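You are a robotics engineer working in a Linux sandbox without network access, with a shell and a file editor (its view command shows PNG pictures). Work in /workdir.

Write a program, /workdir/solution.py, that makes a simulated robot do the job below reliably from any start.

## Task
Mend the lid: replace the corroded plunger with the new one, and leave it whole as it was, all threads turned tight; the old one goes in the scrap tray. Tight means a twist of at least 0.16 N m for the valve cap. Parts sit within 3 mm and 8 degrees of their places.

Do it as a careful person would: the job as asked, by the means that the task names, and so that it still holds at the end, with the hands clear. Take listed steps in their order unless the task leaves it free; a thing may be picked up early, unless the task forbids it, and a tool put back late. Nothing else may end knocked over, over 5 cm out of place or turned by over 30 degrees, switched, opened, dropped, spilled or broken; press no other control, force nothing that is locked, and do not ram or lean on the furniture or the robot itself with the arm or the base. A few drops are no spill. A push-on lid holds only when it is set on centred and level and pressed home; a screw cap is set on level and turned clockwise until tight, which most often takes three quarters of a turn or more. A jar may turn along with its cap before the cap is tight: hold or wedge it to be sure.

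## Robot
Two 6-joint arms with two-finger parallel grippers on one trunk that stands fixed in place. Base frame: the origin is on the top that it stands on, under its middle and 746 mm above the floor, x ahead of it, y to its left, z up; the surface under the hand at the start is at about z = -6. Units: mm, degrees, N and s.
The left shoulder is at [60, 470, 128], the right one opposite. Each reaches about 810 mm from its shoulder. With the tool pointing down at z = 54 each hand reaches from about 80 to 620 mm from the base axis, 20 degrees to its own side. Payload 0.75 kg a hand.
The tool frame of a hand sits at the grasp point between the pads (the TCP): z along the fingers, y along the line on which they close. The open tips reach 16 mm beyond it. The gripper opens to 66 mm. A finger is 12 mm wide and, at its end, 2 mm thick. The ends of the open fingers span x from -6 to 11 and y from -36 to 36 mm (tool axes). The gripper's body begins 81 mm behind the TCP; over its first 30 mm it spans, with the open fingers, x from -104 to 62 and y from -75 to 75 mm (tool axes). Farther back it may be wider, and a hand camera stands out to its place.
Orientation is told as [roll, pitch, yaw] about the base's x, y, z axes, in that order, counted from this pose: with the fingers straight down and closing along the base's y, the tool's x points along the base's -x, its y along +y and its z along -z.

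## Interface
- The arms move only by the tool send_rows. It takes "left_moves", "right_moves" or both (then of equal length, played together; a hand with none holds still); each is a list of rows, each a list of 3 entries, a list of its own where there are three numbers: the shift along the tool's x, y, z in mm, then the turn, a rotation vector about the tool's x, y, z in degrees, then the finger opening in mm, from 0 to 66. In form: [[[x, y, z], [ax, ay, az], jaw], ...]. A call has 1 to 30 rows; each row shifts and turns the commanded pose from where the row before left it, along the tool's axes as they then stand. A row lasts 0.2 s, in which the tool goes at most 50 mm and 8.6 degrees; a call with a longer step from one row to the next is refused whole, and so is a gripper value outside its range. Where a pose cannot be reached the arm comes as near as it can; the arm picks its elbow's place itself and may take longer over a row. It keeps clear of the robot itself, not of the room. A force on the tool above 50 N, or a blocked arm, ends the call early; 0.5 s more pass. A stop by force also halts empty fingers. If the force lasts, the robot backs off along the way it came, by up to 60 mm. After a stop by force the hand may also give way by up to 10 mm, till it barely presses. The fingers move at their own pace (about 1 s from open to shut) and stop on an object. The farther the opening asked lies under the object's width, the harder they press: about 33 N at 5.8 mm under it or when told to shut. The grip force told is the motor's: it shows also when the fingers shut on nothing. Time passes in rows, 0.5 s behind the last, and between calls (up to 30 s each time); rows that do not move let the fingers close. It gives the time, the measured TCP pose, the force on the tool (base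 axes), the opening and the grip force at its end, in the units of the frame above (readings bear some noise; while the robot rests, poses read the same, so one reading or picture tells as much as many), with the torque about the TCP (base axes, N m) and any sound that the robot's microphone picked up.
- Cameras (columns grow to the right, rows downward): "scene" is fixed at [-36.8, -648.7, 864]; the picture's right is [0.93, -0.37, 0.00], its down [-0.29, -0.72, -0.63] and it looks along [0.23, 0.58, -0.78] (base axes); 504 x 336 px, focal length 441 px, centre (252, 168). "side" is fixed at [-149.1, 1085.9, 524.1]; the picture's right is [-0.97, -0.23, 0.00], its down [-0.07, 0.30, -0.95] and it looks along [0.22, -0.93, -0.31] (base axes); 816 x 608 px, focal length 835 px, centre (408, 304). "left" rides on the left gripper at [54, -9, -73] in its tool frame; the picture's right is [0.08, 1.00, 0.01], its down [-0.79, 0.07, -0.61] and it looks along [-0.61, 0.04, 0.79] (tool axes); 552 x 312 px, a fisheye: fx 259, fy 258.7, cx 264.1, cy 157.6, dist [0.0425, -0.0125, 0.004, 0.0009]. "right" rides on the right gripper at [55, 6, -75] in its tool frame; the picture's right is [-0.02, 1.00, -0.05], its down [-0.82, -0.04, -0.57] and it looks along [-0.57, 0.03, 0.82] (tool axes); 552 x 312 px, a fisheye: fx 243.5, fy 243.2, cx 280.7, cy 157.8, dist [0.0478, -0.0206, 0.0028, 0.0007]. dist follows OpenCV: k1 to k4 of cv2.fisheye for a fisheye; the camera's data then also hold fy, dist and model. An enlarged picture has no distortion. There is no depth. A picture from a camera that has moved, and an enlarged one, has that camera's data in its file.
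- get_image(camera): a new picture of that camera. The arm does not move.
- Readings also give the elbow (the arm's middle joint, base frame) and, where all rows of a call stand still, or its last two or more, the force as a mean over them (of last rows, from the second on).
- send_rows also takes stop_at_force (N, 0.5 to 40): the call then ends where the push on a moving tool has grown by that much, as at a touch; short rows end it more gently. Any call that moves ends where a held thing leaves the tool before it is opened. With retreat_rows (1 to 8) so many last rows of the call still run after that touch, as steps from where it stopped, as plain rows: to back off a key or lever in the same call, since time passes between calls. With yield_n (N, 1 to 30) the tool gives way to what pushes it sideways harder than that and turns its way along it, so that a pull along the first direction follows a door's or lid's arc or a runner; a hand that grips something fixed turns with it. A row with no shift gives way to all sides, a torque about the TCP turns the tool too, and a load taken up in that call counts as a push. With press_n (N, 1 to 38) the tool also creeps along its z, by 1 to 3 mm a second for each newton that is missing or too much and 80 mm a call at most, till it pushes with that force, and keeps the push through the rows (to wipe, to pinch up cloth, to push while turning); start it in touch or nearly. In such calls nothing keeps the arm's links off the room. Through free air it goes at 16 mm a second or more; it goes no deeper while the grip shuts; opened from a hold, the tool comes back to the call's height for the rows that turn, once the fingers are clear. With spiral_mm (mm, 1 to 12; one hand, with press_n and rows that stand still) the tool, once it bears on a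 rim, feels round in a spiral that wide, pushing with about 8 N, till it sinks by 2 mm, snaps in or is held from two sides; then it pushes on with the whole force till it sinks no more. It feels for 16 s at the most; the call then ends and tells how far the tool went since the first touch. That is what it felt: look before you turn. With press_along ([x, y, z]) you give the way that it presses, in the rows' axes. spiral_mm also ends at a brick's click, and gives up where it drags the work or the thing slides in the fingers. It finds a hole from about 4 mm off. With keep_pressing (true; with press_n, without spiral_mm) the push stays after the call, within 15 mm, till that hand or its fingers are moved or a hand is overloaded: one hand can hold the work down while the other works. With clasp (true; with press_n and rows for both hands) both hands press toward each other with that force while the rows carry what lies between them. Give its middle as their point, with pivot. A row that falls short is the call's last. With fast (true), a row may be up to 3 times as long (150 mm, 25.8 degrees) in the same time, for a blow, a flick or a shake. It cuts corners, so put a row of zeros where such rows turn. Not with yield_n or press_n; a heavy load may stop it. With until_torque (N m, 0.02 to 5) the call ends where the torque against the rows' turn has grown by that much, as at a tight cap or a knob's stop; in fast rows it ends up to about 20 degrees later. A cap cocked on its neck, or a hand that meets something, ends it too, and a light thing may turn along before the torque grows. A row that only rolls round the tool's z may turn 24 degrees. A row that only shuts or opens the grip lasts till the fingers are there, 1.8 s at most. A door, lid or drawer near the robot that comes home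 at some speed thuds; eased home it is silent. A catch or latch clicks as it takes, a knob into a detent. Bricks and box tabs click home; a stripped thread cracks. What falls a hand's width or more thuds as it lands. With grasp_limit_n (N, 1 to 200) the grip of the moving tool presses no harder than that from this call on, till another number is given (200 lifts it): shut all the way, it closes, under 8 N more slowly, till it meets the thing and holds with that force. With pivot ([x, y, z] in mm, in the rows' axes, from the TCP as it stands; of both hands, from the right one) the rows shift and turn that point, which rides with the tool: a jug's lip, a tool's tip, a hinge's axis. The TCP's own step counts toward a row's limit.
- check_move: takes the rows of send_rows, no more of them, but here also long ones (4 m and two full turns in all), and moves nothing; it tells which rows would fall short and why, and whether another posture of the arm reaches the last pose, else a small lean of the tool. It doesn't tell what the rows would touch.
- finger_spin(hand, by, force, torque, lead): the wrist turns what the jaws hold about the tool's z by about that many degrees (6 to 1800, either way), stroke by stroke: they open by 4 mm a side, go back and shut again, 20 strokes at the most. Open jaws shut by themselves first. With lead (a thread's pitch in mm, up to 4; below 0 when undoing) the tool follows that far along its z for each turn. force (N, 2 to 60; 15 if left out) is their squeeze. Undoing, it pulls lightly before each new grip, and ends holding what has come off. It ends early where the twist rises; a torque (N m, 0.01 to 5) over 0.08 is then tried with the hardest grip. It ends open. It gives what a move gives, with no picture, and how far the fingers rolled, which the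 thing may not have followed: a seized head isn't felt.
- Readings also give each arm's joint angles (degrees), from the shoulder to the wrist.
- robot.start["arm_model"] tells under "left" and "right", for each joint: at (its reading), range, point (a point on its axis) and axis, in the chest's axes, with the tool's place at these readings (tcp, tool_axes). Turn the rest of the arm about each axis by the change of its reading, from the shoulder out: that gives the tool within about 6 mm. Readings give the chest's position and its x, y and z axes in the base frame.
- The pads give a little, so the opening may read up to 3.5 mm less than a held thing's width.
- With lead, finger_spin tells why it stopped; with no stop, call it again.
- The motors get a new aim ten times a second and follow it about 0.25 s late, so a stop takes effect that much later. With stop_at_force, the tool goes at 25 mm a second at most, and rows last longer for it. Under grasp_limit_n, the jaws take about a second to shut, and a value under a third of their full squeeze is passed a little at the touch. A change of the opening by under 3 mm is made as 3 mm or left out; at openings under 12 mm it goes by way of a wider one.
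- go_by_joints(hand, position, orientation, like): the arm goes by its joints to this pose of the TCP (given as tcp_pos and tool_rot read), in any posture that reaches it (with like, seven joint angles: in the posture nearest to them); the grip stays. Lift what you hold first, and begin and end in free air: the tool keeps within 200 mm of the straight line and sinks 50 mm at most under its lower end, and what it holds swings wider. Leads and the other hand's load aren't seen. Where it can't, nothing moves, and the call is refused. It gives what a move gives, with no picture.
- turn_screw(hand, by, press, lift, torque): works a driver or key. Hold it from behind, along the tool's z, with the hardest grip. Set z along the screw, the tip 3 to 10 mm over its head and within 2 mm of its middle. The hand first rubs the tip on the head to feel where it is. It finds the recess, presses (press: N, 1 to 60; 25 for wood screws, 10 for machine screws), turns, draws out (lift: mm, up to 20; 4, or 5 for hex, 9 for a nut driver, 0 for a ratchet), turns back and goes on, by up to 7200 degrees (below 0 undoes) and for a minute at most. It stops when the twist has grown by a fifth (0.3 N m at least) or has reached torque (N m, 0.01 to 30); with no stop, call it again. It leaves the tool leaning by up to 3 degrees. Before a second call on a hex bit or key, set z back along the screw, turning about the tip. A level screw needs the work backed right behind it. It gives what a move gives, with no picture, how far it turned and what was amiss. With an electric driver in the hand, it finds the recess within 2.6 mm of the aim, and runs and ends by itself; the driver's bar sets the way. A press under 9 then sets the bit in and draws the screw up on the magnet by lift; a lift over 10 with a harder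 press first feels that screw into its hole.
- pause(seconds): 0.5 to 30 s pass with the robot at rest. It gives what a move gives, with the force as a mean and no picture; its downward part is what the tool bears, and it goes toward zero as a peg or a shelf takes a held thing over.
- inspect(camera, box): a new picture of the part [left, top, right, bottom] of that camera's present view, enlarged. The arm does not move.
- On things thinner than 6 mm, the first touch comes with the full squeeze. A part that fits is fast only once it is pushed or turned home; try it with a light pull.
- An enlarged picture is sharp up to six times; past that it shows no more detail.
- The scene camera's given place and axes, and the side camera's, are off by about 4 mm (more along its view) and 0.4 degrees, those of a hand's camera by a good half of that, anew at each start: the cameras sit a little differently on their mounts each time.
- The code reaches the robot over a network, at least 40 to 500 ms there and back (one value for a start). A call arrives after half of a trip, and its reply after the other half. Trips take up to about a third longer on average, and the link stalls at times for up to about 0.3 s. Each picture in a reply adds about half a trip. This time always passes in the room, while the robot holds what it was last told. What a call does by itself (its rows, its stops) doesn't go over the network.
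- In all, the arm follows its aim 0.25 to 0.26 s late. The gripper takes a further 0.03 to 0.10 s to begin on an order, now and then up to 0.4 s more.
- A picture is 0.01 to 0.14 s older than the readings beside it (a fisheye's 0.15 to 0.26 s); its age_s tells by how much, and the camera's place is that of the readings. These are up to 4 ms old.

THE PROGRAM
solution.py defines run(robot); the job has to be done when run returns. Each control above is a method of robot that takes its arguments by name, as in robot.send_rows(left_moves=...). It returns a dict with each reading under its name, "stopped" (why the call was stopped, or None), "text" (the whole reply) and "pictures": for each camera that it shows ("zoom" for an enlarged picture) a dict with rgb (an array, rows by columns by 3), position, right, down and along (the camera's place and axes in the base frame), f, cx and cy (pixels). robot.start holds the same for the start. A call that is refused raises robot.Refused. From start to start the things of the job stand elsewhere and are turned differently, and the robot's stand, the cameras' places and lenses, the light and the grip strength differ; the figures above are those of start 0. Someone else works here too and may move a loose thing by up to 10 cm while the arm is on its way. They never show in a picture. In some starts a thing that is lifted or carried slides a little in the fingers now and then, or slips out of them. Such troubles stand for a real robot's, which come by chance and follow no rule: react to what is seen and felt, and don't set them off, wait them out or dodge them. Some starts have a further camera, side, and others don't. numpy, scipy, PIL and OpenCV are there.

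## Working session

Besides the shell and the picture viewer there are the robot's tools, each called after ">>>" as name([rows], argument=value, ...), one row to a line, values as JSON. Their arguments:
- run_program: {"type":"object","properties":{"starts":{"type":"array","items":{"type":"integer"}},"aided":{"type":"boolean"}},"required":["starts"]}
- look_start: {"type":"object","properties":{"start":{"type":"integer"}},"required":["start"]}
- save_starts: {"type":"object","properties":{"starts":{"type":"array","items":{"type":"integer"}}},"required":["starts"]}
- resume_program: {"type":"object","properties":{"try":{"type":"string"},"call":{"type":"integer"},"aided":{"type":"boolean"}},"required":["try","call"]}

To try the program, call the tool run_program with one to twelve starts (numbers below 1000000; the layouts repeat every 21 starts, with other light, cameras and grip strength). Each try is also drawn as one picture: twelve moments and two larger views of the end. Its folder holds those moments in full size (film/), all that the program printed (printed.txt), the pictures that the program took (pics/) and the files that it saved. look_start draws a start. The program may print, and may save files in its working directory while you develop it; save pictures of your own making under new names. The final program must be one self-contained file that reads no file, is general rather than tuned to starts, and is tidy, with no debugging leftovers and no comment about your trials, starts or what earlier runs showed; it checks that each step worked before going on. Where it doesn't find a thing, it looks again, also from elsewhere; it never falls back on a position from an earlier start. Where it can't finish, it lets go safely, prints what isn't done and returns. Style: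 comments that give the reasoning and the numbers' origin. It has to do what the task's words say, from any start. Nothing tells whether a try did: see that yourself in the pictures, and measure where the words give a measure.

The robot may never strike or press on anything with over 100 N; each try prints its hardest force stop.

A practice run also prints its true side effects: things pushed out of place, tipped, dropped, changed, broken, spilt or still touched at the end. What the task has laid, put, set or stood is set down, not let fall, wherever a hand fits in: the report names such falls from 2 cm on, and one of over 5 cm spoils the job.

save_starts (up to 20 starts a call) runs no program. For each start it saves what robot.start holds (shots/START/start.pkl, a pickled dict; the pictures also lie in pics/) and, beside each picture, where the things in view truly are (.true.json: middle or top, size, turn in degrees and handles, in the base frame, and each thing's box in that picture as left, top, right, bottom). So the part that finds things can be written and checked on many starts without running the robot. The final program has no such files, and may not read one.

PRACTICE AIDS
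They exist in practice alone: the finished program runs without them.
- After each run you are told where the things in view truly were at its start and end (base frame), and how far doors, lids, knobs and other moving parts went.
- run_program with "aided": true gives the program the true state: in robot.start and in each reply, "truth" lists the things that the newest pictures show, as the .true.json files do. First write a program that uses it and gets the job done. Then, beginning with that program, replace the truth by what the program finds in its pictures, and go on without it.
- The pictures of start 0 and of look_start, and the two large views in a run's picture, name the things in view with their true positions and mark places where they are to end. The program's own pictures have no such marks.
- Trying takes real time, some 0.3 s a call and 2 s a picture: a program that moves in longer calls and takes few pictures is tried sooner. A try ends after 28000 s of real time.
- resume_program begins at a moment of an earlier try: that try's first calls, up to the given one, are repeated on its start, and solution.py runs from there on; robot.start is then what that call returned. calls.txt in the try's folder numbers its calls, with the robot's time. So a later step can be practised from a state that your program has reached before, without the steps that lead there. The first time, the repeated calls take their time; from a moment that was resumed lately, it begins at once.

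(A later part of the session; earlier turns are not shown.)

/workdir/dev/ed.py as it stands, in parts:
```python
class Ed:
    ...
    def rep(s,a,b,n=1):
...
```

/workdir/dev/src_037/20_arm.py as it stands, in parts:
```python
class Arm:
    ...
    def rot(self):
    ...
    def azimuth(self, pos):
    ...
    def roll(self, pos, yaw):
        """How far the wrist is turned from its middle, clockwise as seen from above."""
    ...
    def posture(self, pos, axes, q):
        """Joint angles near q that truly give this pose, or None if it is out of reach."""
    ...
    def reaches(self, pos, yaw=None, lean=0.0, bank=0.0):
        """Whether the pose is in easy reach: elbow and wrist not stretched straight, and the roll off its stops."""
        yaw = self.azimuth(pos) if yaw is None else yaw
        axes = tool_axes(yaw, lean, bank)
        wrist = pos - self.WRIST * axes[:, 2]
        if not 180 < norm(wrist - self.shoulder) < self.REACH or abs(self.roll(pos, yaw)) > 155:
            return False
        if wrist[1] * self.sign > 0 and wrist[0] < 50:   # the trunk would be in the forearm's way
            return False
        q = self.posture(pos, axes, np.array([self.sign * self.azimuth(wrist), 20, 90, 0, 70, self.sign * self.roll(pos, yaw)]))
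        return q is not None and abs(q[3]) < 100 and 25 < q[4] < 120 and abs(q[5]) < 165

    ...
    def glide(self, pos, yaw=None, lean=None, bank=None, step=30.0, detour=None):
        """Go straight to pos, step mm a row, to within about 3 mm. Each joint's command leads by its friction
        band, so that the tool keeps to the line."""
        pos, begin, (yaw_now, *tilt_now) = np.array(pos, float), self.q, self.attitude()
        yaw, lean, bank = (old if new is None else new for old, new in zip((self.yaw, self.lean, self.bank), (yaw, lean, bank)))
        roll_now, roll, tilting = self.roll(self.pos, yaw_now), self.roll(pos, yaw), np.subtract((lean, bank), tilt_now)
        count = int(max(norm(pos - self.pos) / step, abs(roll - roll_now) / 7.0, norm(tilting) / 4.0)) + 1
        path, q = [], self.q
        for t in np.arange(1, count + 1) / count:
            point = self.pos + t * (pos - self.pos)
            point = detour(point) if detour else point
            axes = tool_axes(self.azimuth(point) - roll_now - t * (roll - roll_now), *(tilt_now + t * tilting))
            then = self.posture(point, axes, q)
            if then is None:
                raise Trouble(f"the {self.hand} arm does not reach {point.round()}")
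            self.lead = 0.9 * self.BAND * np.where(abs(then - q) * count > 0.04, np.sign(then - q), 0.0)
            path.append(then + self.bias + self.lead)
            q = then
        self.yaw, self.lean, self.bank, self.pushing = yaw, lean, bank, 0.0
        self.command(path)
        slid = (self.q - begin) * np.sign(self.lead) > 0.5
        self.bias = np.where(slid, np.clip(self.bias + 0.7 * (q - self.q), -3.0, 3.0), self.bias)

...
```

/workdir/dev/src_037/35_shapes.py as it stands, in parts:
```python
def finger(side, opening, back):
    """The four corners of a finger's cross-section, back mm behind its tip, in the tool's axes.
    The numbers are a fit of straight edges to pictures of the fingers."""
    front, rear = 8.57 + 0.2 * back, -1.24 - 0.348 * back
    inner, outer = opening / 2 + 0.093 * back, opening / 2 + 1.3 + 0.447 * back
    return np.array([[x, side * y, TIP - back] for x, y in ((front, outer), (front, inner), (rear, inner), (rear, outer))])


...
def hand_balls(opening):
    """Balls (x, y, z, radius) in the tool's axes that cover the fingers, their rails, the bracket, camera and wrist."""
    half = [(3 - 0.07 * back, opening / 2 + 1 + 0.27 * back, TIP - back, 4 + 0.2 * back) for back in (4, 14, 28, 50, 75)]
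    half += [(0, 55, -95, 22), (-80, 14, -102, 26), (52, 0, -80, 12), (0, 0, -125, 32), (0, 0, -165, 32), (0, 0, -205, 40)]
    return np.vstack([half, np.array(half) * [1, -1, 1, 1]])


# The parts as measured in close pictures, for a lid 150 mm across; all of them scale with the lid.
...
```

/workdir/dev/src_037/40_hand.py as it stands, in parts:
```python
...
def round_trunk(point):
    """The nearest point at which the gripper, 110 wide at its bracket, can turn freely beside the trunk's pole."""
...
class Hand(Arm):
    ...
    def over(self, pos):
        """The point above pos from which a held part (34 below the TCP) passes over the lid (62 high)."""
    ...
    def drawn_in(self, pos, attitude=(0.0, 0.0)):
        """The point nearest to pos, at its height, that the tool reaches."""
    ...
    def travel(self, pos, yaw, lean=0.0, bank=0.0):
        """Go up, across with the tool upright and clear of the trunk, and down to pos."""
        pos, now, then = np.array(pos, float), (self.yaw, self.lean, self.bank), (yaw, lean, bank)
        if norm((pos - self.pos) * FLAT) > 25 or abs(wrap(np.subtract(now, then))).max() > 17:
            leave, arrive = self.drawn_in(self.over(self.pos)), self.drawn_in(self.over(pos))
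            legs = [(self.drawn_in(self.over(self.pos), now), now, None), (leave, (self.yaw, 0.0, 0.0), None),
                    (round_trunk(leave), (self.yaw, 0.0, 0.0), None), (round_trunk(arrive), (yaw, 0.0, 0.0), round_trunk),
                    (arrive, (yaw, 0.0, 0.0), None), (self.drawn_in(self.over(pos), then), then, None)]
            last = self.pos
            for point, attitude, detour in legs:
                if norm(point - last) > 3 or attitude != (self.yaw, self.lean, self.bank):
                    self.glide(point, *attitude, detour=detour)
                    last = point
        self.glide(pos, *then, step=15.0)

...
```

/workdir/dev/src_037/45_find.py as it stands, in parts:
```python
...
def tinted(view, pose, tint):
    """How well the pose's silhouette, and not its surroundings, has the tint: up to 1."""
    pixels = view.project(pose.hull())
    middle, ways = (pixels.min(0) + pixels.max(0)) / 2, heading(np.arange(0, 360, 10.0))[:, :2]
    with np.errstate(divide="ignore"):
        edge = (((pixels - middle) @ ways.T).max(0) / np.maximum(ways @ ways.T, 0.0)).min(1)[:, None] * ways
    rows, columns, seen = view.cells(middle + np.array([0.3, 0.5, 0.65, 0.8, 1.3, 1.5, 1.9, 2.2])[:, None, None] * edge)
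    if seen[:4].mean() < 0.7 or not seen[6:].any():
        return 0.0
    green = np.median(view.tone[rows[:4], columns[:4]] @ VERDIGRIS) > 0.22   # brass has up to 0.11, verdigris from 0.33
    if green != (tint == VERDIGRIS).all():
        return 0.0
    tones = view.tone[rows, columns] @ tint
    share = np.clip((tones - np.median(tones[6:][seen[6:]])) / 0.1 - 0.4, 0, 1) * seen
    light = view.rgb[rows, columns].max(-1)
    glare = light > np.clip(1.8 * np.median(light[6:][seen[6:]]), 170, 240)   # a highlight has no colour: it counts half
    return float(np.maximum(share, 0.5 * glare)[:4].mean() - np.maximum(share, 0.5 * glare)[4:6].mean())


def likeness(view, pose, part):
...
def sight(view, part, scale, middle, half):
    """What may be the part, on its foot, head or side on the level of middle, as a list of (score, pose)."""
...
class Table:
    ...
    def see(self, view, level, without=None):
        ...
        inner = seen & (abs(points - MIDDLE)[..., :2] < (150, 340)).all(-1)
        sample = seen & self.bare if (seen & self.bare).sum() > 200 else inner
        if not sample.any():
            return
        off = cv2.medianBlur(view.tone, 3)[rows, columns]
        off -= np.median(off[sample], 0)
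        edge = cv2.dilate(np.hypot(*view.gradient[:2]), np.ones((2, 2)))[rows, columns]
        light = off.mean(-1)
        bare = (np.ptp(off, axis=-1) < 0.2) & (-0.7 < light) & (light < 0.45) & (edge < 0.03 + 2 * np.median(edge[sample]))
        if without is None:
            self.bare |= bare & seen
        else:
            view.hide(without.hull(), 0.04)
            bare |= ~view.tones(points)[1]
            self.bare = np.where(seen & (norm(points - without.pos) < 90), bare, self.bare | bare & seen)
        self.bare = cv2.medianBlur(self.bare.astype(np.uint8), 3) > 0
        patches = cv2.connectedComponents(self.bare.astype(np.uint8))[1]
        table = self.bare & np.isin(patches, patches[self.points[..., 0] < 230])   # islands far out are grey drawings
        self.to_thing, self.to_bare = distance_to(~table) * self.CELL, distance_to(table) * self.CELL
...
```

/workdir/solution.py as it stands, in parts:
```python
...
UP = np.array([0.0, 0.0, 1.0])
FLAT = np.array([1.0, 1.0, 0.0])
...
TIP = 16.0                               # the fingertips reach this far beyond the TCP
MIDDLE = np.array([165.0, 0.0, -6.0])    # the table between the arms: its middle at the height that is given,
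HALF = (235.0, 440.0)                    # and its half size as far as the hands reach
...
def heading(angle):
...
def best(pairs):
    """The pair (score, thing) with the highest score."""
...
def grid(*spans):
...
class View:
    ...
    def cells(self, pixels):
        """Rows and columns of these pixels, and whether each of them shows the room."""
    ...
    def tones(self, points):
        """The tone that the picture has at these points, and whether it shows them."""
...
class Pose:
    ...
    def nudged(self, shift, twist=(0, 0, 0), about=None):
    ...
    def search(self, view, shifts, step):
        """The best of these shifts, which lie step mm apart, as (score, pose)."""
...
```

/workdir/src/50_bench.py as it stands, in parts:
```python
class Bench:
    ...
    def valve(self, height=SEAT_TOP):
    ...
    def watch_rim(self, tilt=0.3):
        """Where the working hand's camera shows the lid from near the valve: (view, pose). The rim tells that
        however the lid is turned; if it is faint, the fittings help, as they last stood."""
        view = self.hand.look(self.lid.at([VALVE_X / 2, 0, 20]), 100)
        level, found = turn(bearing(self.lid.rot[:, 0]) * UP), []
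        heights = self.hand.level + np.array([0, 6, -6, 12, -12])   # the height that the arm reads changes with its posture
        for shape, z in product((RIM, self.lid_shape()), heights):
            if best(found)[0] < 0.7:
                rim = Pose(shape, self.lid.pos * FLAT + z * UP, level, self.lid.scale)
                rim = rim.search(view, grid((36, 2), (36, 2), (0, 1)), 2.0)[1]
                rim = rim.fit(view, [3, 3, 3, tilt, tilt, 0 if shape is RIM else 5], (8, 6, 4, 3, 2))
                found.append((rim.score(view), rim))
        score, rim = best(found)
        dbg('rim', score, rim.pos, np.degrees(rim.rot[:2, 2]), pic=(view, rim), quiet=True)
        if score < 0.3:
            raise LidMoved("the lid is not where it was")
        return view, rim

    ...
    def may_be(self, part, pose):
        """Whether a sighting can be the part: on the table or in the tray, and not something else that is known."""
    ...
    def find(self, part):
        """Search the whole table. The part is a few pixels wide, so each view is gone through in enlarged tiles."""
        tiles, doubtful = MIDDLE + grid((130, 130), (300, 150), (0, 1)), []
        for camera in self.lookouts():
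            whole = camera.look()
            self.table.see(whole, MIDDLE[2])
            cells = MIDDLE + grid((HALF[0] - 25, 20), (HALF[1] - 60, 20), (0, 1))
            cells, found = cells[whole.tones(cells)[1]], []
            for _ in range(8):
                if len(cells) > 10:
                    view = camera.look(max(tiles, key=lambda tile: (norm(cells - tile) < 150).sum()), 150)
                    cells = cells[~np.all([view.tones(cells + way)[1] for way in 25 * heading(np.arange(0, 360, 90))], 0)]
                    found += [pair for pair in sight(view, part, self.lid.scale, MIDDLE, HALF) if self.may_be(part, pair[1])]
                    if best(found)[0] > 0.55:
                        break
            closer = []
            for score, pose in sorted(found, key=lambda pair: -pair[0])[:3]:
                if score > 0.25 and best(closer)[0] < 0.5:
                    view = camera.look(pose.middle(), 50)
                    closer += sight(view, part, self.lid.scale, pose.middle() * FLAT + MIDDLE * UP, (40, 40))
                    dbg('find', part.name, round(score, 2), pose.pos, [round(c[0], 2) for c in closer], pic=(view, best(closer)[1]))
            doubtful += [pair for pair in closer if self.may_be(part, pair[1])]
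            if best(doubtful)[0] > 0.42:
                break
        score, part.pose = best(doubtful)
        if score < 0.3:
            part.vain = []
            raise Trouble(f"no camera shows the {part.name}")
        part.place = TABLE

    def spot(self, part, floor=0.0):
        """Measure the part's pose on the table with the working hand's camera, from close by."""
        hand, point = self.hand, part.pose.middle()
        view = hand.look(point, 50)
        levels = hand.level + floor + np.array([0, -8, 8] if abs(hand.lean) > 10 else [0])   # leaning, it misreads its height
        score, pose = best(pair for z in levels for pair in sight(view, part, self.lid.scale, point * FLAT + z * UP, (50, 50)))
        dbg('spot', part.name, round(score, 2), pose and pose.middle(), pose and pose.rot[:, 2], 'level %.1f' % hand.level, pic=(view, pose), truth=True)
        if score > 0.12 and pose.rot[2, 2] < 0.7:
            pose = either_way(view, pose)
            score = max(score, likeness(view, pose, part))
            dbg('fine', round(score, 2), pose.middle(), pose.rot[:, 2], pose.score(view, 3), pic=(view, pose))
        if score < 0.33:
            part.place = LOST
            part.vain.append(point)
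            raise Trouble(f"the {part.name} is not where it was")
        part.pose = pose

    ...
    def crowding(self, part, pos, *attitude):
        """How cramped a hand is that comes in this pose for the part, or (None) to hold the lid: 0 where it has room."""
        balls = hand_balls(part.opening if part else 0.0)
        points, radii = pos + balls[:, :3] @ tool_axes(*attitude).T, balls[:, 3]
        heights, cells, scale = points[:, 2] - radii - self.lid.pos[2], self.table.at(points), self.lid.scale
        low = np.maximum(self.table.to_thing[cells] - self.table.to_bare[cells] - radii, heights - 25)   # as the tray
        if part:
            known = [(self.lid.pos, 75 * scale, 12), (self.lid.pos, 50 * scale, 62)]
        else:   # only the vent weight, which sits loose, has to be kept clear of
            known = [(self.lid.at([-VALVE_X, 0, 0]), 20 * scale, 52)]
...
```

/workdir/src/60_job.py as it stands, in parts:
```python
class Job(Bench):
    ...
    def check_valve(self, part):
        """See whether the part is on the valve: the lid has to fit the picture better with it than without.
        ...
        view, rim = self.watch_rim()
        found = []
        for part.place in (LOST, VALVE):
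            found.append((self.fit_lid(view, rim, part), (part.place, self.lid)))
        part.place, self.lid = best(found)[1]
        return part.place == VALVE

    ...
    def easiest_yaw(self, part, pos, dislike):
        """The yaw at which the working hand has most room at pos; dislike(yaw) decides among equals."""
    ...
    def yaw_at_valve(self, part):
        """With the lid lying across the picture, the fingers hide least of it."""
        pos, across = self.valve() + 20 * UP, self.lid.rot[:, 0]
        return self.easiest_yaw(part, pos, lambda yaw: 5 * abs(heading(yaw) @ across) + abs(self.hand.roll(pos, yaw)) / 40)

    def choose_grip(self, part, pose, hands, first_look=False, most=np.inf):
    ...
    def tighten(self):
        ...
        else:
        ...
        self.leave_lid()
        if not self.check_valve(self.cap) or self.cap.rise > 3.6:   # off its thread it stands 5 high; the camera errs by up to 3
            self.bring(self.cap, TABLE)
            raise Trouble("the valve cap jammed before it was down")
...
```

```bash
cd /workdir && python - <<'EOF'
exec(open('/workdir/dev/ed.py').read())
with Ed('20_arm.py') as e:
    e.rep('''        q = self.posture(pos, axes, np.array([self.sign * self.azimuth(wrist), 20, 90, 0, 70, self.sign * self.roll(pos, yaw)]))
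''','''        elbow_up = np.array([self.sign * self.azimuth(wrist), 20, 90, 0, 70, self.sign * self.roll(pos, yaw)])
        q = self.posture(pos, axes, elbow_up)
''')
    e.rep('''        yaw, lean, bank = (old if new is None else new for old, new in zip((self.yaw, self.lean, self.bank), (yaw, lean, bank)))
''','''        yaw, lean, bank = (old if new is None else new
                           for old, new in ((self.yaw, yaw), (self.lean, lean), (self.bank, bank)))
''')
with Ed('35_shapes.py') as e:
    e.rep('''    return np.array([[x, side * y, TIP - back] for x, y in ((front, outer), (front, inner), (rear, inner), (rear, outer))])
''','''    corners = (front, outer), (front, inner), (rear, inner), (rear, outer)
    return np.array([[x, side * y, TIP - back] for x, y in corners])
''')
    e.rep('''    half = [(3 - 0.07 * back, opening / 2 + 1 + 0.27 * back, TIP - back, 4 + 0.2 * back) for back in (4, 14, 28, 50, 75)]
    half += [(0, 55, -95, 22), (-80, 14, -102, 26), (52, 0, -80, 12), (0, 0, -125, 32), (0, 0, -165, 32), (0, 0, -205, 40)]
''','''    half = [(3 - 0.07 * back, opening / 2 + 1 + 0.27 * back, TIP - back, 4 + 0.2 * back)
            for back in (4, 14, 28, 50, 75)]
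    half += [(0, 55, -95, 22), (-80, 14, -102, 26), (52, 0, -80, 12)]
    half += [(0, 0, -125, 32), (0, 0, -165, 32), (0, 0, -205, 40)]
''')
with Ed('40_hand.py') as e:
    e.rep('''            legs = [(self.drawn_in(self.over(self.pos), now), now, None), (leave, (self.yaw, 0.0, 0.0), None),
                    (round_trunk(leave), (self.yaw, 0.0, 0.0), None), (round_trunk(arrive), (yaw, 0.0, 0.0), round_trunk),
                    (arrive, (yaw, 0.0, 0.0), None), (self.drawn_in(self.over(pos), then), then, None)]
''','''            legs = [(self.drawn_in(self.over(self.pos), now), now, None),
                    (leave, (self.yaw, 0.0, 0.0), None),
                    (round_trunk(leave), (self.yaw, 0.0, 0.0), None),
                    (round_trunk(arrive), (yaw, 0.0, 0.0), round_trunk),
                    (arrive, (yaw, 0.0, 0.0), None),
                    (self.drawn_in(self.over(pos), then), then, None)]
''')
    e.rep('''        found = []
        for swing in range(-30, 31, 6):
            score, pose = self.held.nudged(0, [0, swing, 0], middle).search(view, grid((6, 0.6), (1.2, 0.6), (8, 0.8)), 0.5)
''','''        shifts, found = grid((6, 0.6), (1.2, 0.6), (8, 0.8)), []
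        for swing in range(-30, 31, 6):
            score, pose = self.held.nudged(0, [0, swing, 0], middle).search(view, shifts, 0.5)
''')
with Ed('45_find.py') as e:
    e.rep('''    glare = light > np.clip(1.8 * np.median(light[6:][seen[6:]]), 170, 240)   # a highlight has no colour: it counts half
    return float(np.maximum(share, 0.5 * glare)[:4].mean() - np.maximum(share, 0.5 * glare)[4:6].mean())
''','''    glare = light > np.clip(1.8 * np.median(light[6:][seen[6:]]), 170, 240)
    share = np.maximum(share, 0.5 * glare)   # a highlight has no colour: it counts half
    return float(share[:4].mean() - share[4:6].mean())
''')
    e.rep('''        bare = (np.ptp(off, axis=-1) < 0.2) & (-0.7 < light) & (light < 0.45) & (edge < 0.03 + 2 * np.median(edge[sample]))
''','''        bare = (np.ptp(off, axis=-1) < 0.2) & (-0.7 < light) & (light < 0.45)
        bare &= edge < 0.03 + 2 * np.median(edge[sample])
''')
with Ed('50_bench.py') as e:
    e.rep('''        heights = self.hand.level + np.array([0, 6, -6, 12, -12])   # the height that the arm reads changes with its posture
''','''        heights = self.hand.level + np.array([0, 6, -6, 12, -12])   # what the arm reads changes with its posture
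''')
    e.rep('''                    cells = cells[~np.all([view.tones(cells + way)[1] for way in 25 * heading(np.arange(0, 360, 90))], 0)]
                    found += [pair for pair in sight(view, part, self.lid.scale, MIDDLE, HALF) if self.may_be(part, pair[1])]
''','''                    cells = cells[~view.tones(cells[:, None] + 25 * heading(np.arange(0, 360, 90)))[1].all(1)]
                    found += [pair for pair in sight(view, part, self.lid.scale, MIDDLE, HALF)
                              if self.may_be(part, pair[1])]
''')
    e.rep('''        levels = hand.level + floor + np.array([0, -8, 8] if abs(hand.lean) > 10 else [0])   # leaning, it misreads its height
        score, pose = best(pair for z in levels for pair in sight(view, part, self.lid.scale, point * FLAT + z * UP, (50, 50)))
''','''        errors = (0, -8, 8) if abs(hand.lean) > 10 else (0,)   # leaning, it misreads its height
        middles = [point * FLAT + (hand.level + floor + error) * UP for error in errors]
        score, pose = best(pair for middle in middles for pair in sight(view, part, self.lid.scale, middle, (50, 50)))
''')
    e.rep('''        """How cramped a hand is that comes in this pose for the part, or (None) to hold the lid: 0 where it has room."""
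''','''        """How cramped a hand is that comes in this pose for the part, or (None) to hold the lid: 0 if it has room."""
''')
with Ed('60_job.py') as e:
    e.rep('''        pos, across = self.valve() + 20 * UP, self.lid.rot[:, 0]
        return self.easiest_yaw(part, pos, lambda yaw: 5 * abs(heading(yaw) @ across) + abs(self.hand.roll(pos, yaw)) / 40)
''','''        hand, pos, across = self.hand, self.valve() + 20 * UP, self.lid.rot[:, 0]
        return self.easiest_yaw(part, pos, lambda yaw: 5 * abs(heading(yaw) @ across) + abs(hand.roll(pos, yaw)) / 40)
''')
    e.rep('''        if not self.check_valve(self.cap) or self.cap.rise > 3.6:   # off its thread it stands 5 high; the camera errs by up to 3
''','''        # Off its thread the cap stands 5 high; the camera errs by up to 3.
        if not self.check_valve(self.cap) or self.cap.rise > 3.6:
''')
EOF
dev/build.sh final; awk 'length>120' solution.py | wc -l; dev/build.sh
```

```text
1708 solution.py
0
1789 solution.py
```

>>> run_program(starts=[20,41,83,51,76,77,78,79,85,86,87,88], aided=true)

```text
start 20: the program ran to its end; ended at 944 s after 737 calls; force stops 0; side effects: none; picture: runs/038_start20/film.png
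truly, at the start (base frame, mm): aluminium cooker lid middle [46.0, 147.0, 15.0], turned -85.0 degrees; vent weight middle [43.0, 185.0, 31.0], turned -85.0 degrees; new plunger middle [165.0, 145.0, 8.0], turned 27.0 degrees; valve cap middle [49.0, 109.0, 38.0], turned 15.0 degrees; scrap top [148.0, -8.0, -3.0], turned -153.0 degrees; lidless cooker pot middle [405.0, -372.0, 67.0], turned -20.0 degrees
truly, at the end (base frame, mm): aluminium cooker lid middle [45.0, 144.0, 15.0], turned -90.0 degrees; vent weight middle [45.0, 183.0, 31.0], turned -90.0 degrees; new plunger middle [45.0, 106.0, 35.0], turned 103.0 degrees; valve cap middle [45.0, 106.0, 38.0], turned 2.0 degrees; corroded plunger middle [144.0, -9.0, 12.0], turned -84.0 degrees; scrap top [148.0, -8.0, -3.0], turned -153.0 degrees; lidless cooker pot middle [405.0, -372.0, 67.0], turned -20.0 degrees; lid leaflet middle [414.0, 73.0, 120.0], turned -94.0 degrees
Trying again: the new plunger is not where it was
Done: the new plunger is in, the valve cap is tight, and the corroded plunger is in the scrap tray.

start 41: the program ran to its end; ended at 756 s after 576 calls; force stops 0; side effects: none; picture: runs/038_start41/film.png
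truly, at the start (base frame, mm): aluminium cooker lid middle [46.0, 147.0, 15.0], turned -85.0 degrees; vent weight middle [43.0, 185.0, 31.0], turned -85.0 degrees; new plunger middle [165.0, 145.0, 8.0], turned 27.0 degrees; valve cap middle [49.0, 109.0, 38.0], turned 15.0 degrees; scrap top [148.0, -8.0, -3.0], turned -153.0 degrees; lidless cooker pot middle [405.0, -372.0, 67.0], turned -20.0 degrees; lid leaflet middle [414.0, 73.0, 120.0], turned -94.0 degrees
truly, at the end (base frame, mm): aluminium cooker lid middle [61.0, 119.0, 15.0], turned -83.0 degrees; vent weight middle [56.0, 157.0, 31.0], turned -83.0 degrees; new plunger middle [66.0, 81.0, 35.0], turned 55.0 degrees; valve cap middle [66.0, 81.0, 38.0], turned -177.0 degrees; corroded plunger middle [151.0, -11.0, 12.0], turned -88.0 degrees; scrap top [148.0, -8.0, -3.0], turned -153.0 degrees; lidless cooker pot middle [405.0, -372.0, 67.0], turned -20.0 degrees; lid leaflet middle [414.0, 73.0, 120.0], turned -94.0 degrees
Done: the new plunger is in, the valve cap is tight, and the corroded plunger is in the scrap tray.

start 83: the program ran to its end; ended at 1162 s after 729 calls; force stops 0; side effects: none; picture: runs/038_start83/film.png
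truly, at the start (base frame, mm): aluminium cooker lid middle [46.0, 147.0, 15.0], turned -85.0 degrees; vent weight middle [43.0, 185.0, 31.0], turned -85.0 degrees; new plunger middle [165.0, 145.0, 8.0], turned 27.0 degrees; valve cap middle [49.0, 109.0, 38.0], turned 15.0 degrees; scrap top [148.0, -8.0, -3.0], turned -153.0 degrees; lidless cooker pot middle [405.0, -372.0, 67.0], turned -20.0 degrees; lid leaflet middle [414.0, 73.0, 120.0], turned -94.0 degrees
truly, at the end (base frame, mm): aluminium cooker lid middle [50.0, 145.0, 15.0], turned -85.0 degrees; vent weight middle [46.0, 182.0, 31.0], turned -85.0 degrees; new plunger middle [53.0, 107.0, 35.0], turned -72.0 degrees; valve cap middle [53.0, 107.0, 38.0], turned 141.0 degrees; corroded plunger middle [152.0, -6.0, 12.0], turned -81.0 degrees; scrap top [148.0, -8.0, -3.0], turned -153.0 degrees; lidless cooker pot middle [405.0, -372.0, 67.0], turned -20.0 degrees; lid leaflet middle [414.0, 73.0, 120.0], turned -94.0 degrees
Trying again: the right arm fell short
Trying again: the right arm fell short
Done: the new plunger is in, the valve cap is tight, and the corroded plunger is in the scrap tray.

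start 51: the program ran to its end; ended at 867 s after 520 calls; force stops 0; side effects: none; picture: runs/038_start51/film.png
truly, at the start (base frame, mm): aluminium cooker lid middle [132.0, 182.0, 18.0], turned -69.0 degrees; vent weight middle [118.0, 218.0, 34.0], turned -69.0 degrees; new plunger middle [14.0, 322.0, 11.0], turned 72.0 degrees; valve cap middle [146.0, 146.0, 41.0], turned -69.0 degrees; scrap top [217.0, 10.0, 0.0], turned -81.0 degrees; lidless cooker pot middle [494.0, -342.0, 76.0], turned -125.0 degrees; lid leaflet middle [387.0, 245.0, 137.0], turned -76.0 degrees; scrap tray middle [217.0, 10.0, 7.0], turned -81.0 degrees
truly, at the end (base frame, mm): aluminium cooker lid middle [132.0, 182.0, 18.0], turned -72.0 degrees; vent weight middle [121.0, 218.0, 34.0], turned -72.0 degrees; new plunger middle [143.0, 145.0, 39.0], turned -52.0 degrees; valve cap middle [144.0, 145.0, 41.0], turned 164.0 degrees; corroded plunger middle [216.0, 4.0, 14.0], turned -19.0 degrees; scrap top [217.0, 10.0, 0.0], turned -81.0 degrees; lid leaflet middle [387.0, 245.0, 137.0], turned -76.0 degrees; lidless cooker pot middle [494.0, -342.0, 76.0], turned -125.0 degrees
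Done: the new plunger is in, the valve cap is tight, and the corroded plunger is in the scrap tray.

start 76: the program ran to its end; ended at 1173 s after 739 calls; force stops 0; side effects: none; picture: runs/038_start76/film.png
truly, at the start (base frame, mm): aluminium cooker lid middle [179.0, 93.0, 11.0], turned -38.0 degrees; vent weight middle [151.0, 115.0, 27.0], turned -38.0 degrees; new plunger middle [85.0, 287.0, 5.0], turned 2.0 degrees; valve cap middle [208.0, 71.0, 33.0], turned -38.0 degrees; scrap top [166.0, -203.0, -5.0], turned -92.0 degrees; lid leaflet middle [457.0, 42.0, 119.0], turned -81.0 degrees; scrap tray middle [166.0, -203.0, 1.0], turned -92.0 degrees; lidless cooker pot middle [469.0, -308.0, 75.0], turned -104.0 degrees
truly, at the end (base frame, mm): aluminium cooker lid middle [181.0, 89.0, 11.0], turned -41.0 degrees; vent weight middle [154.0, 113.0, 27.0], turned -41.0 degrees; new plunger middle [209.0, 65.0, 31.0], turned 50.0 degrees; valve cap middle [209.0, 65.0, 33.0], turned 107.0 degrees; corroded plunger middle [173.0, -203.0, 8.0], turned -38.0 degrees; scrap top [166.0, -203.0, -5.0], turned -92.0 degrees; lidless cooker pot middle [469.0, -308.0, 75.0], turned -104.0 degrees; scrap tray middle [166.0, -203.0, 1.0], turned -92.0 degrees
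Trying again: the new plunger is not where it was
Done: the new plunger is in, the valve cap is tight, and the corroded plunger is in the scrap tray.

start 77: the program ran to its end; ended at 715 s after 511 calls; force stops 0; side effects: none; picture: runs/038_start77/film.png
truly, at the start (base frame, mm): aluminium cooker lid middle [164.0, 88.0, 16.0], turned -169.0 degrees; vent weight middle [202.0, 95.0, 33.0], turned -169.0 degrees; new plunger middle [86.0, 285.0, 9.0], turned -4.0 degrees; valve cap middle [126.0, 81.0, 40.0], turned -79.0 degrees; scrap top [131.0, -157.0, -1.0], turned -108.0 degrees; lidless cooker pot middle [474.0, -339.0, 75.0], turned -99.0 degrees; lid leaflet middle [436.0, 54.0, 135.0], turned -93.0 degrees
truly, at the end (base frame, mm): aluminium cooker lid middle [164.0, 82.0, 16.0], turned -166.0 degrees; vent weight middle [202.0, 91.0, 33.0], turned -167.0 degrees; new plunger middle [127.0, 73.0, 37.0], turned 85.0 degrees; valve cap middle [127.0, 73.0, 40.0], turned -101.0 degrees; corroded plunger middle [136.0, -152.0, 13.0], turned -169.0 degrees; scrap top [132.0, -157.0, -1.0], turned -108.0 degrees; lidless cooker pot middle [474.0, -339.0, 75.0], turned -99.0 degrees; scrap tray middle [132.0, -157.0, 6.0], turned -108.0 degrees; lid leaflet middle [436.0, 54.0, 135.0], turned -93.0 degrees
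Trying again: stopped in row 7 (right hand): the held thing left the tool; the commanded pose is now the measured one
Done: the new plunger is in, the valve cap is tight, and the corroded plunger is in the scrap tray.

start 78: the program ran to its end; ended at 884 s after 735 calls; force stops 0; side effects: none; picture: runs/038_start78/film.png
truly, at the start (base frame, mm): aluminium cooker lid middle [214.0, -45.0, 18.0], turned -93.0 degrees; vent weight middle [216.0, -6.0, 34.0], turned -93.0 degrees; new plunger middle [101.0, 172.0, 11.0], turned -45.0 degrees; valve cap middle [212.0, -83.0, 42.0], turned 104.0 degrees; scrap top [106.0, -254.0, 0.0], turned -90.0 degrees; lid leaflet middle [418.0, -84.0, 122.0], turned -105.0 degrees; lidless cooker pot middle [396.0, -526.0, 75.0], turned -59.0 degrees; scrap tray middle [106.0, -254.0, 7.0], turned -90.0 degrees
truly, at the end (base frame, mm): aluminium cooker lid middle [212.0, -54.0, 18.0], turned -97.0 degrees; vent weight middle [216.0, -17.0, 34.0], turned -97.0 degrees; new plunger middle [207.0, -93.0, 38.0], turned 31.0 degrees; valve cap middle [208.0, -92.0, 41.0], turned -26.0 degrees; corroded plunger middle [100.0, -240.0, 14.0], turned -83.0 degrees; scrap top [89.0, -239.0, 0.0], turned -86.0 degrees; lidless cooker pot middle [396.0, -526.0, 75.0], turned -59.0 degrees; scrap tray middle [89.0, -239.0, 7.0], turned -86.0 degrees; lid leaflet middle [418.0, -84.0, 122.0], turned -105.0 degrees
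Trying again: stopped in row 11 (right hand): the held thing left the tool; the commanded pose is now the measured one
Trying again: the new plunger is not where it was
Done: the new plunger is in, the valve cap is tight, and the corroded plunger is in the scrap tray.

start 79: the program ran to its end; ended at 1253 s after 739 calls; force stops 0; side effects: none; picture: runs/038_start79/film.png
truly, at the start (base frame, mm): aluminium cooker lid middle [199.0, 105.0, 13.0], turned -121.0 degrees; vent weight middle [218.0, 136.0, 29.0], turned -121.0 degrees; new plunger middle [266.0, 307.0, 7.0], turned -99.0 degrees; valve cap middle [180.0, 73.0, 37.0], turned -127.0 degrees; corroded plunger middle [180.0, 73.0, 33.0], turned -121.0 degrees; scrap top [67.0, -126.0, -4.0], turned -102.0 degrees; lid leaflet middle [433.0, 138.0, 126.0], turned -100.0 degrees; scrap tray middle [67.0, -126.0, 3.0], turned -102.0 degrees; lidless cooker pot middle [349.0, -325.0, 66.0], turned -62.0 degrees
truly, at the end (base frame, mm): aluminium cooker lid middle [189.0, 87.0, 13.0], turned -134.0 degrees; vent weight middle [215.0, 113.0, 29.0], turned -134.0 degrees; new plunger middle [164.0, 61.0, 33.0], turned 88.0 degrees; valve cap middle [164.0, 60.0, 36.0], turned 83.0 degrees; corroded plunger middle [68.0, -115.0, 10.0], turned -121.0 degrees; scrap top [67.0, -126.0, -4.0], turned -102.0 degrees; lidless cooker pot middle [349.0, -325.0, 66.0], turned -62.0 degrees; lid leaflet middle [433.0, 138.0, 126.0], turned -100.0 degrees; scrap tray middle [67.0, -126.0, 3.0], turned -102.0 degrees
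Trying again: the valve cap is not where it was
Trying again: stopped in row 1 (right hand): the held thing left the tool; the commanded pose is now the measured one
Done: the new plunger is in, the valve cap is tight, and the corroded plunger is in the scrap tray.

start 85: the program ran to its end; ended at 1276 s after 748 calls; force stops 0; side effects: none; picture: runs/038_start85/film.png
truly, at the start (base frame, mm): aluminium cooker lid middle [200.0, 57.0, 10.0], turned -121.0 degrees; vent weight middle [217.0, 86.0, 24.0], turned -121.0 degrees; new plunger middle [126.0, -93.0, 4.0], turned -31.0 degrees; valve cap middle [182.0, 28.0, 30.0], turned -121.0 degrees; scrap top [58.0, -186.0, -5.0], turned -109.0 degrees; lid leaflet middle [415.0, 24.0, 129.0], turned -99.0 degrees; scrap tray middle [58.0, -186.0, 3.0], turned -109.0 degrees; lidless cooker pot middle [346.0, -471.0, 71.0], turned -99.0 degrees
truly, at the end (base frame, mm): aluminium cooker lid middle [200.0, 44.0, 10.0], turned -134.0 degrees; vent weight middle [223.0, 67.0, 24.0], turned -134.0 degrees; new plunger middle [177.0, 20.0, 28.0], turned -44.0 degrees; valve cap middle [176.0, 20.0, 30.0], turned 22.0 degrees; corroded plunger middle [59.0, -184.0, 8.0], turned -121.0 degrees; scrap top [58.0, -186.0, -5.0], turned -109.0 degrees; lidless cooker pot middle [346.0, -471.0, 71.0], turned -99.0 degrees; scrap tray middle [58.0, -186.0, 3.0], turned -109.0 degrees
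Trying again: stopped in row 12 (right hand): the held thing left the tool; the commanded pose is now the measured one
Done: the new plunger is in, the valve cap is tight, and the corroded plunger is in the scrap tray.

start 86: the program ran to its end; ended at 756 s after 558 calls; force stops 0; side effects: none; picture: runs/038_start86/film.png
truly, at the start (base frame, mm): aluminium cooker lid middle [190.0, 63.0, 14.0], turned -97.0 degrees; vent weight middle [195.0, 99.0, 30.0], turned -97.0 degrees; new plunger middle [223.0, 215.0, 7.0], turned -101.0 degrees; valve cap middle [186.0, 26.0, 37.0], turned 116.0 degrees; scrap top [67.0, -163.0, -3.0], turned -103.0 degrees; lid leaflet middle [438.0, 39.0, 135.0], turned -110.0 degrees; scrap tray middle [67.0, -163.0, 4.0], turned -103.0 degrees; lidless cooker pot middle [376.0, -412.0, 77.0], turned -80.0 degrees
truly, at the end (base frame, mm): aluminium cooker lid middle [187.0, 49.0, 14.0], turned -103.0 degrees; vent weight middle [195.0, 85.0, 30.0], turned -103.0 degrees; new plunger middle [178.0, 13.0, 34.0], turned 32.0 degrees; valve cap middle [179.0, 13.0, 36.0], turned -103.0 degrees; corroded plunger middle [70.0, -167.0, 11.0], turned -99.0 degrees; scrap top [67.0, -163.0, -3.0], turned -103.0 degrees; lidless cooker pot middle [376.0, -412.0, 77.0], turned -80.0 degrees; scrap tray middle [67.0, -163.0, 4.0], turned -103.0 degrees
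Trying again: stopped in row 10 (right hand): the held thing left the tool; the commanded pose is now the measured one
Done: the new plunger is in, the valve cap is tight, and the corroded plunger is in the scrap tray.

start 87: the program ran to its end; ended at 1134 s after 680 calls; force stops 0; side effects: none; picture: runs/038_start87/film.png
truly, at the start (base frame, mm): aluminium cooker lid middle [145.0, -26.0, 12.0], turned -73.0 degrees; vent weight middle [135.0, 6.0, 26.0], turned -73.0 degrees; new plunger middle [91.0, 174.0, 6.0], turned -53.0 degrees; valve cap middle [155.0, -58.0, 32.0], turned -73.0 degrees; scrap top [167.0, -206.0, -2.0], turned -85.0 degrees; lid leaflet middle [426.0, 29.0, 129.0], turned -76.0 degrees; scrap tray middle [167.0, -206.0, 5.0], turned -85.0 degrees; lidless cooker pot middle [475.0, -450.0, 75.0], turned -24.0 degrees
truly, at the end (base frame, mm): aluminium cooker lid middle [148.0, -24.0, 12.0], turned -75.0 degrees; vent weight middle [138.0, 8.0, 26.0], turned -75.0 degrees; new plunger middle [156.0, -56.0, 30.0], turned -122.0 degrees; valve cap middle [157.0, -57.0, 32.0], turned 96.0 degrees; corroded plunger middle [174.0, -220.0, 10.0], turned -96.0 degrees; scrap top [167.0, -206.0, -2.0], turned -85.0 degrees; lidless cooker pot middle [475.0, -450.0, 75.0], turned -24.0 degrees; scrap tray middle [167.0, -206.0, 5.0], turned -85.0 degrees
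Trying again: stopped in row 5 (right hand): the held thing left the tool; the commanded pose is now the measured one
Done: the new plunger is in, the valve cap is tight, and the corroded plunger is in the scrap tray.

start 88: the program ran to its end; ended at 796 s after 624 calls; force stops 0; side effects: none; picture: runs/038_start88/film.png
truly, at the start (base frame, mm): aluminium cooker lid middle [165.0, -47.0, 16.0], turned -127.0 degrees; vent weight middle [186.0, -20.0, 31.0], turned -127.0 degrees; new plunger middle [145.0, 274.0, 10.0], turned 168.0 degrees; valve cap middle [144.0, -75.0, 37.0], turned -65.0 degrees; scrap top [97.0, -249.0, 1.0], turned -96.0 degrees; lid leaflet middle [440.0, -63.0, 124.0], turned -108.0 degrees; scrap tray middle [97.0, -249.0, 8.0], turned -96.0 degrees; lidless cooker pot middle [405.0, -527.0, 73.0], turned -74.0 degrees
truly, at the end (base frame, mm): aluminium cooker lid middle [155.0, -50.0, 16.0], turned -124.0 degrees; vent weight middle [175.0, -21.0, 31.0], turned -124.0 degrees; new plunger middle [136.0, -78.0, 35.0], turned -73.0 degrees; valve cap middle [135.0, -78.0, 37.0], turned -176.0 degrees; corroded plunger middle [106.0, -236.0, 14.0], turned -120.0 degrees; scrap top [97.0, -249.0, 1.0], turned -96.0 degrees; lidless cooker pot middle [405.0, -527.0, 73.0], turned -74.0 degrees; scrap tray middle [97.0, -249.0, 8.0], turned -96.0 degrees; lid leaflet middle [440.0, -63.0, 124.0], turned -108.0 degrees
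Done: the new plunger is in, the valve cap is tight, and the corroded plunger is in the scrap tray.
```

```bash
cd /workdir && for s in 77 78 79 85 86 87; do echo "=== $s"; grep -n -B7 -A5 "PRINT Trying again: stopped" runs/038_start$s/dbg.txt | sed -E 's/np.float64//g' | cut -c1-200; done
```

```text
=== 77
86-245 357s == valve cap on the table 
87-245 357s plan 4.8 right 75.0 0.0 
88-251 370s spot valve cap 0.87 [205.2 -39.   14.6] [ 0. -0.  1.] level -3.1 
89-252 370s plan 1.8 right 75.0 0.0 
90-254 372s spot valve cap 0.87 [205.2 -38.8  14.4] [ 0. -0.  1.] level -3.1 
91-259 378s grip 28.7 29.5 [ 3.1 -0.9 32.5] [ 0.  0. -1.] 
92-260 381s !! stopped in row 7 (right hand): the held thing left the tool; the commanded pose is now the measured one 
93:260 381s PRINT Trying again: stopped in row 7 (right hand): the held thing left the tool; the commanded pose is now the measured one 
94-262 385s == valve cap not found 
95-265 390s lid 0.89 0.74 valve [123.7  79.5  39.9] yaw -168.5 rise 0.0   T: C[201,-42,12] y175 t0
96-265 390s lid 0.89 0.36 valve [123.6  80.2  39.7] yaw -169.2 rise 0.7 
97-272 398s find valve cap 0.62 [199.  -43.8  -6. ] [0.67] 
98-272 398s == valve cap on the table 
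=== 78
72-169 222s break -0.1 [ 0.1 -1.7  2.3] 
73-170 224s stroke 1260.0 -0.2 28.1   T: C[210,-89,46] y-48 t3
74-172 226s lift [0.2 0.4 7. ] [-2.6 -0.7 -0.3]   T: C[210,-89,53] y-48 t2
75-174 229s load [ 1.  -0.  33.8] -> [ 0.3 -0.1 33.4] [ 1.1 -0.3] 0.83 [0.3 0.3 0.3 0.3 0.5 0.8 0.5 0.4 0.3 0.2 0.2] 
76-185 248s == valve cap in a hand 
77-185 248s spot for valve cap 2.39 (array([ 104.9, -119. ,   25.5]), 82.65541435831061) -1.12 
78-186 251s !! heard: thud / stopped in row 11 (right hand): the held thing left the tool; the commanded pose is now the measured one 
79:186 251s PRINT Trying again: stopped in row 11 (right hand): the held thing left the tool; the commanded pose is now the measured one 
80-188 254s == valve cap not found 
81-191 258s lid 0.92 0.73 valve [206.5 -77.8  35. ] yaw -95.0 rise 0.0   T: L[212,-47,18] y-94 t0 C[70,-210,14] y-122 t88 O[209,-86,38] y-94 t0 T[91,-247,7] y-88 t0
82-191 258s lid 0.92 0.36 valve [206.5 -77.6  35.1] yaw -95.0 rise 7.0 
83-204 266s find valve cap 0.54 [  51.8 -194.3    8.7] [0.42] 
84-205 266s find valve cap 0.53 [  51.2 -194.7    8.7] [0.42, 0.44, 0.37] 
=== 79
124-295 517s plan 2.1 right 45.0 0.0 
125-297 521s spot valve cap 0.78 [123.3 -22.1  12.1] [-0. -0.  1.] level -4.8 
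126-302 529s settle [ 0.2 -0.8  0.7] 
127-313 545s grip 27.5 28.27 [ 3.   0.5 31.9] [-0.  0. -1.] 
128-315 547s load [ 3.  -0.  31.9] -> [ 2.4 -0.3 32.7] [-0.5  0.5] 0.92 [0.4 0.4 0.4 0.5 0.6 0.9 0.5 0.4 0.2 0.2 0.1] 
129-315 547s == valve cap in a hand 
130-317 551s !! stopped in row 1 (right hand): the held thing left the tool; the commanded pose is now the measured one 
131:317 551s PRINT Trying again: stopped in row 1 (right hand): the held thing left the tool; the commanded pose is now the measured one 
132-319 555s == valve cap not found 
133-322 559s lid 0.9 0.74 valve [177.7  64.   35.7] yaw -120.8 rise 0.0   T: C[173,-82,6] y48 t88
134-322 559s lid 0.9 0.44 valve [177.9  63.9  35.7] yaw -120.5 rise 7.0 
135-335 568s find valve cap 0.5 [158.6 -76.2   8.1] [0.43, 0.58] 
136-335 568s == valve cap on the table 
=== 85
125-320 556s spot valve cap 0.92 [223.9 -76.5   7.4] [-0.  0.  1.] level -8.9 
126-321 556s plan 3.6 right 135.0 0.0 
127-323 559s spot valve cap 0.91 [223.9 -76.6   7.2] [-0.  0.  1.] level -8.9 
128-329 570s grip 24.5 25.63 [ 3.1 -0.6 29.4] [ 0. -0. -1.] 
129-331 572s load [ 3.1  0.  29.4] -> [ 2.6 -0.2 30. ] [-0.1  0.2] 0.98 [0.3 0.4 0.5 0.5 0.6 0.9 0.5 0.5 0.3 0.3 0.2] 
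130-331 572s == valve cap in a hand 
131-333 578s !! stopped in row 12 (right hand): the held thing left the tool; the commanded pose is now the measured one 
132:333 578s PRINT Trying again: stopped in row 12 (right hand): the held thing left the tool; the commanded pose is now the measured one 
133-335 582s == valve cap not found 
134-337 583s lid 0.91 0.68 valve [188.8  22.5  28.2] yaw -121.4 rise 0.0   T: L[206,49,10] y-122 t0 C[196,-53,4] y5 t88 N[188,20,28] y-33 t0
135-337 583s lid 0.91 0.44 valve [188.7  22.6  28. ] yaw -121.5 rise 7.7 
136-343 592s find valve cap 0.65 [198.3 -39.8   6.9] [0.76, 0.34] 
137-343 592s == valve cap on the table 
=== 86
64-134 202s break -0.12 [1.4 6.3 2.8] 
65-135 205s stroke 1360.0 -0.17 27.1   T: C[184,21,41] y28 t0
66-137 207s lift [ 0.  -0.4  6.2] [-0.7  0.6  0. ]   T: C[184,20,48] y28 t1
67-139 210s load [-0.7 -0.  32. ] -> [ 0.7  0.1 31.8] [-0.4 -0.1] 0.84 [0.1 0.2 0.3 0.4 0.6 0.7 0.5 0.3 0.2 0.1 0.1] 
68-151 235s == valve cap in a hand 
69-151 235s spot for valve cap 2.17 (array([185.2, -79.6,  22. ]), 72.21535755634011) 0.42 
70-152 238s !! heard: thud / stopped in row 10 (right hand): the held thing left the tool; the commanded pose is now the measured one 
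71:152 238s PRINT Trying again: stopped in row 10 (right hand): the held thing left the tool; the commanded pose is now the measured one 
72-154 242s == valve cap not found 
73-157 245s lid 0.9 0.76 valve [185.9  20.9  31.4] yaw -99.1 rise 0.0   T: C[200,-262,10] y-42 t0
74-157 245s lid 0.9 0.44 valve [186.2  20.9  31.4] yaw -98.7 rise 7.7 
75-165 254s find valve cap 0.79 [ 200.8 -272.2   -6. ] [0.89, 0.26] 
76-165 254s == valve cap on the table 
=== 87
71-144 278s press 5.0 [0.4 2.3 9.8] [0.9 0.7 0.6] 
72-145 280s grip 23.9 25.26 [ 0.8  0.3 29.8] [ 0.  0. -1.] 
73-146 282s break -0.11 [2.  5.7 0.6] 
74-147 285s stroke 1280.0 -0.05 23.9   T: C[158,-4,36] y120 t1
75-149 287s lift [ 0.2 -0.4  5.6] [-0.6  0.1  0.1]   T: C[159,-4,41] y120 t1
76-151 291s load [ 0.8 -0.  29.8] -> [ 0.5  0.2 29.6] [ 0.7 -0.7] 0.94 [0.4 0.4 0.5 0.5 0.6 0.9 0.5 0.4 0.3 0.2 0.1] 
77-153 296s !! stopped in row 5 (right hand): the held thing left the tool; the commanded pose is now the measured one 
78:153 296s PRINT Trying again: stopped in row 5 (right hand): the held thing left the tool; the commanded pose is now the measured one 
79-155 299s == valve cap not found 
80-167 324s lid 0.91 0.68 valve [161.1  -3.8  30.6] yaw -71.5 rise 0.0   T: L[149,28,12] y-73 t0 C[49,-106,6] y111 t88 O[159,-4,30] y-74 t0
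81-167 324s lid 0.91 0.35 valve [161.8  -3.4  30.7] yaw -70.5 rise 3.5 
82-201 358s find valve cap 0.26 [160.5 215.5   6.7] [0.19, 0.08] 
83-202 358s find valve cap 0.25 [149.9 291.3   6.8] [0.19, 0.08, 0.15, 0.11, 0.18] 
```

```bash
cd /workdir && grep -n -E "hold |!!|PRINT|slide" runs/038_start83/dbg.txt | sed -E 's/np.float64//g' | cut -c1-220; sed -i "s/for run in (.*):/for run in sys.argv[1:]:/" dev/p1.py; sed -i '2a import sys' dev/p1.py; python dev/p1.py 038_start83; cat dev/moved.py | head -30; python dev/moved.py 038
```

```text
15:40 61s slide [ 26. -15.  -0.] 
20:54 84s hold right ((-150.0), (150.0)) 225 ((-207.5682826531958), -28.0, 28.0) 
29:96 154s !! right hand out of reach, approached as far as the arm can: row 23 (row 23: the arm would meet the robot's body; short by 0.0 mm and 12.0 degrees) 
30:96 154s PRINT Trying again: the right arm fell short 
32:114 197s hold right ((-150.0), (150.0)) 225 ((-208.86866247178315), -28.0, 28.0) 
40:147 259s !! right hand out of reach, approached as far as the arm can: row 22 (row 22: the arm would meet the robot's body; short by 0.0 mm and 3.0 degrees) 
41:147 259s PRINT Trying again: the right arm fell short 
43:165 302s hold right ((-40.0), (150.0)) 225 ((-238.92950356651093), -28.0, -28.0) 
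142:459 766s hold right ((-30.0), (150.0)) 225 ((-177.8569848606856), -28.0, 28.0) 
186:709 1127s slide [-26.3  32.   -0. ] 
192:725 1153s PRINT Done: the new plunger is in, the valve cap is tight, and the corroded plunger is in the scrap tray. 
038_start83 95 [74.9, 97.9, 57.1] [1.1, 4.2, -149.2] [90.0, 48.7, 0.0, 46.1, -4.2, 84.0, -120.4] L [20.5, 170.4, 28.7] [28.3, 30.6, 154.8] [47.2, 442.0, 432.1]
038_start83 146 [72.5, 92.9, 59.5] [1.6, 4.0, -150.3] [90.2, 47.6, 0.0, 47.6, -4.3, 84.1, -119.0] L [19.1, 166.7, 28.5] [28.8, 30.2, 153.6] [47.0, 441.1, 432.0]
038_start83 [74.22 82.88 55.46] [(-150, 154), (-130, 154), (-110, 89), (-90, 45), (-70, 49), (-50, 57), (-30, 41), (-10, 28), (10, 43), (30, 45), (50, 45), (70, 45), (90, 45), (110, 47), (130, 57), (150, 50)]
   trunk gap [(-150, -5, 12), (-130, -5, 11), (-110, 1, 11), (-90, 25, 30), (-70, 14, 34), (-50, 10, 29), (-30, 16, 32), (-10, 25, 42), (10, 35, 54), (30, 25, 49), (50, 24, 44), (70, 33, 50), (90, 26, 43), (110, 17, 34), (130, 10, 29), (150, 14, 32)]
# moved.py run... : when did bystanders move
import sys,pickle,glob,numpy as np
for a in sys.argv[1:]:
  for d in sorted(glob.glob(f'/workdir/runs/{a}*')):
    try: L=pickle.load(open(d+'/calls.pkl','rb'))
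    except Exception as e: print(d,'none'); continue
    last={}
    for i,(n,k,o) in enumerate(L,1):
        for t in o.get('truth') or []:
            if t['name'] in('lid leaflet','lidless cooker pot','scrap tray'):
                c=np.array(t['centre'])
                if t['name'] in last and np.linalg.norm(c-last[t['name']][0])>1.5:
                    print(d[-12:],t['name'],'between',last[t['name']][1],i,last[t['name']][0],c,[ (h,o.get(h+'_tcp_pos'),o.get(h+'_tool_rot')) for h in('left','right')])
                    last[t['name']]=(c,i)
                else: last[t['name']]=(last.get(t['name'],(c,))[0],i)
/038_start78 scrap tray between 185 186 [ 106. -254.    7.] [  91. -247.    7.] [('left', [241.4, 419.7, 250.0], [-0.8, 2.3, 0.3]), ('right', [162.7, -251.2, 172.8], [-1.7, -2.9, 59.0])]
/038_start78 scrap tray between 407 408 [  91. -247.    7.] [  91. -245.    7.] [('left', [238.0, 420.0, 243.0], [-1.2, 2.8, 0.7]), ('right', [73.6, -220.7, 15.7], [-2.7, -47.4, 145.9])]
/038_start78 scrap tray between 408 409 [  91. -245.    7.] [  91. -243.    7.] [('left', [238.0, 420.0, 243.0], [-1.2, 2.8, 0.7]), ('right', [74.2, -220.1, 13.4], [-2.5, -47.3, 145.7])]
/038_start78 scrap tray between 416 417 [  91. -243.    7.] [  91. -241.    7.] [('left', [238.0, 420.0, 243.0], [-1.2, 2.8, 0.7]), ('right', [75.7, -217.4, 10.4], [-3.8, -47.1, 146.1])]
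/038_start78 scrap tray between 419 420 [  91. -241.    7.] [  91. -239.    7.] [('left', [238.0, 420.0, 243.0], [-1.2, 2.8, 0.7]), ('right', [75.5, -215.6, 7.7], [-4.2, -47.3, 146.1])]
/038_start78 scrap tray between 425 426 [  91. -239.    7.] [  89. -239.    7.] [('left', [238.0, 420.0, 243.0], [-1.2, 2.8, 0.7]), ('right', [72.9, -219.3, 35.2], [-3.3, -46.7, 145.3])]
/038_start79 scrap tray between 218 219 [  67. -126.    3.] [  67. -124.    3.] [('left', [241.6, 418.2, 250.0], [-5.3, 1.5, -1.8]), ('right', [67.4, -114.7, 32.0], [2.3, -1.2, 59.2])]
/038_start79 scrap tray between 219 220 [  67. -124.    3.] [  67. -126.    3.] [('left', [241.6, 418.2, 250.0], [-5.3, 1.5, -1.8]), ('right', [67.5, -115.9, 31.7], [2.2, -0.8, 59.2])]
```

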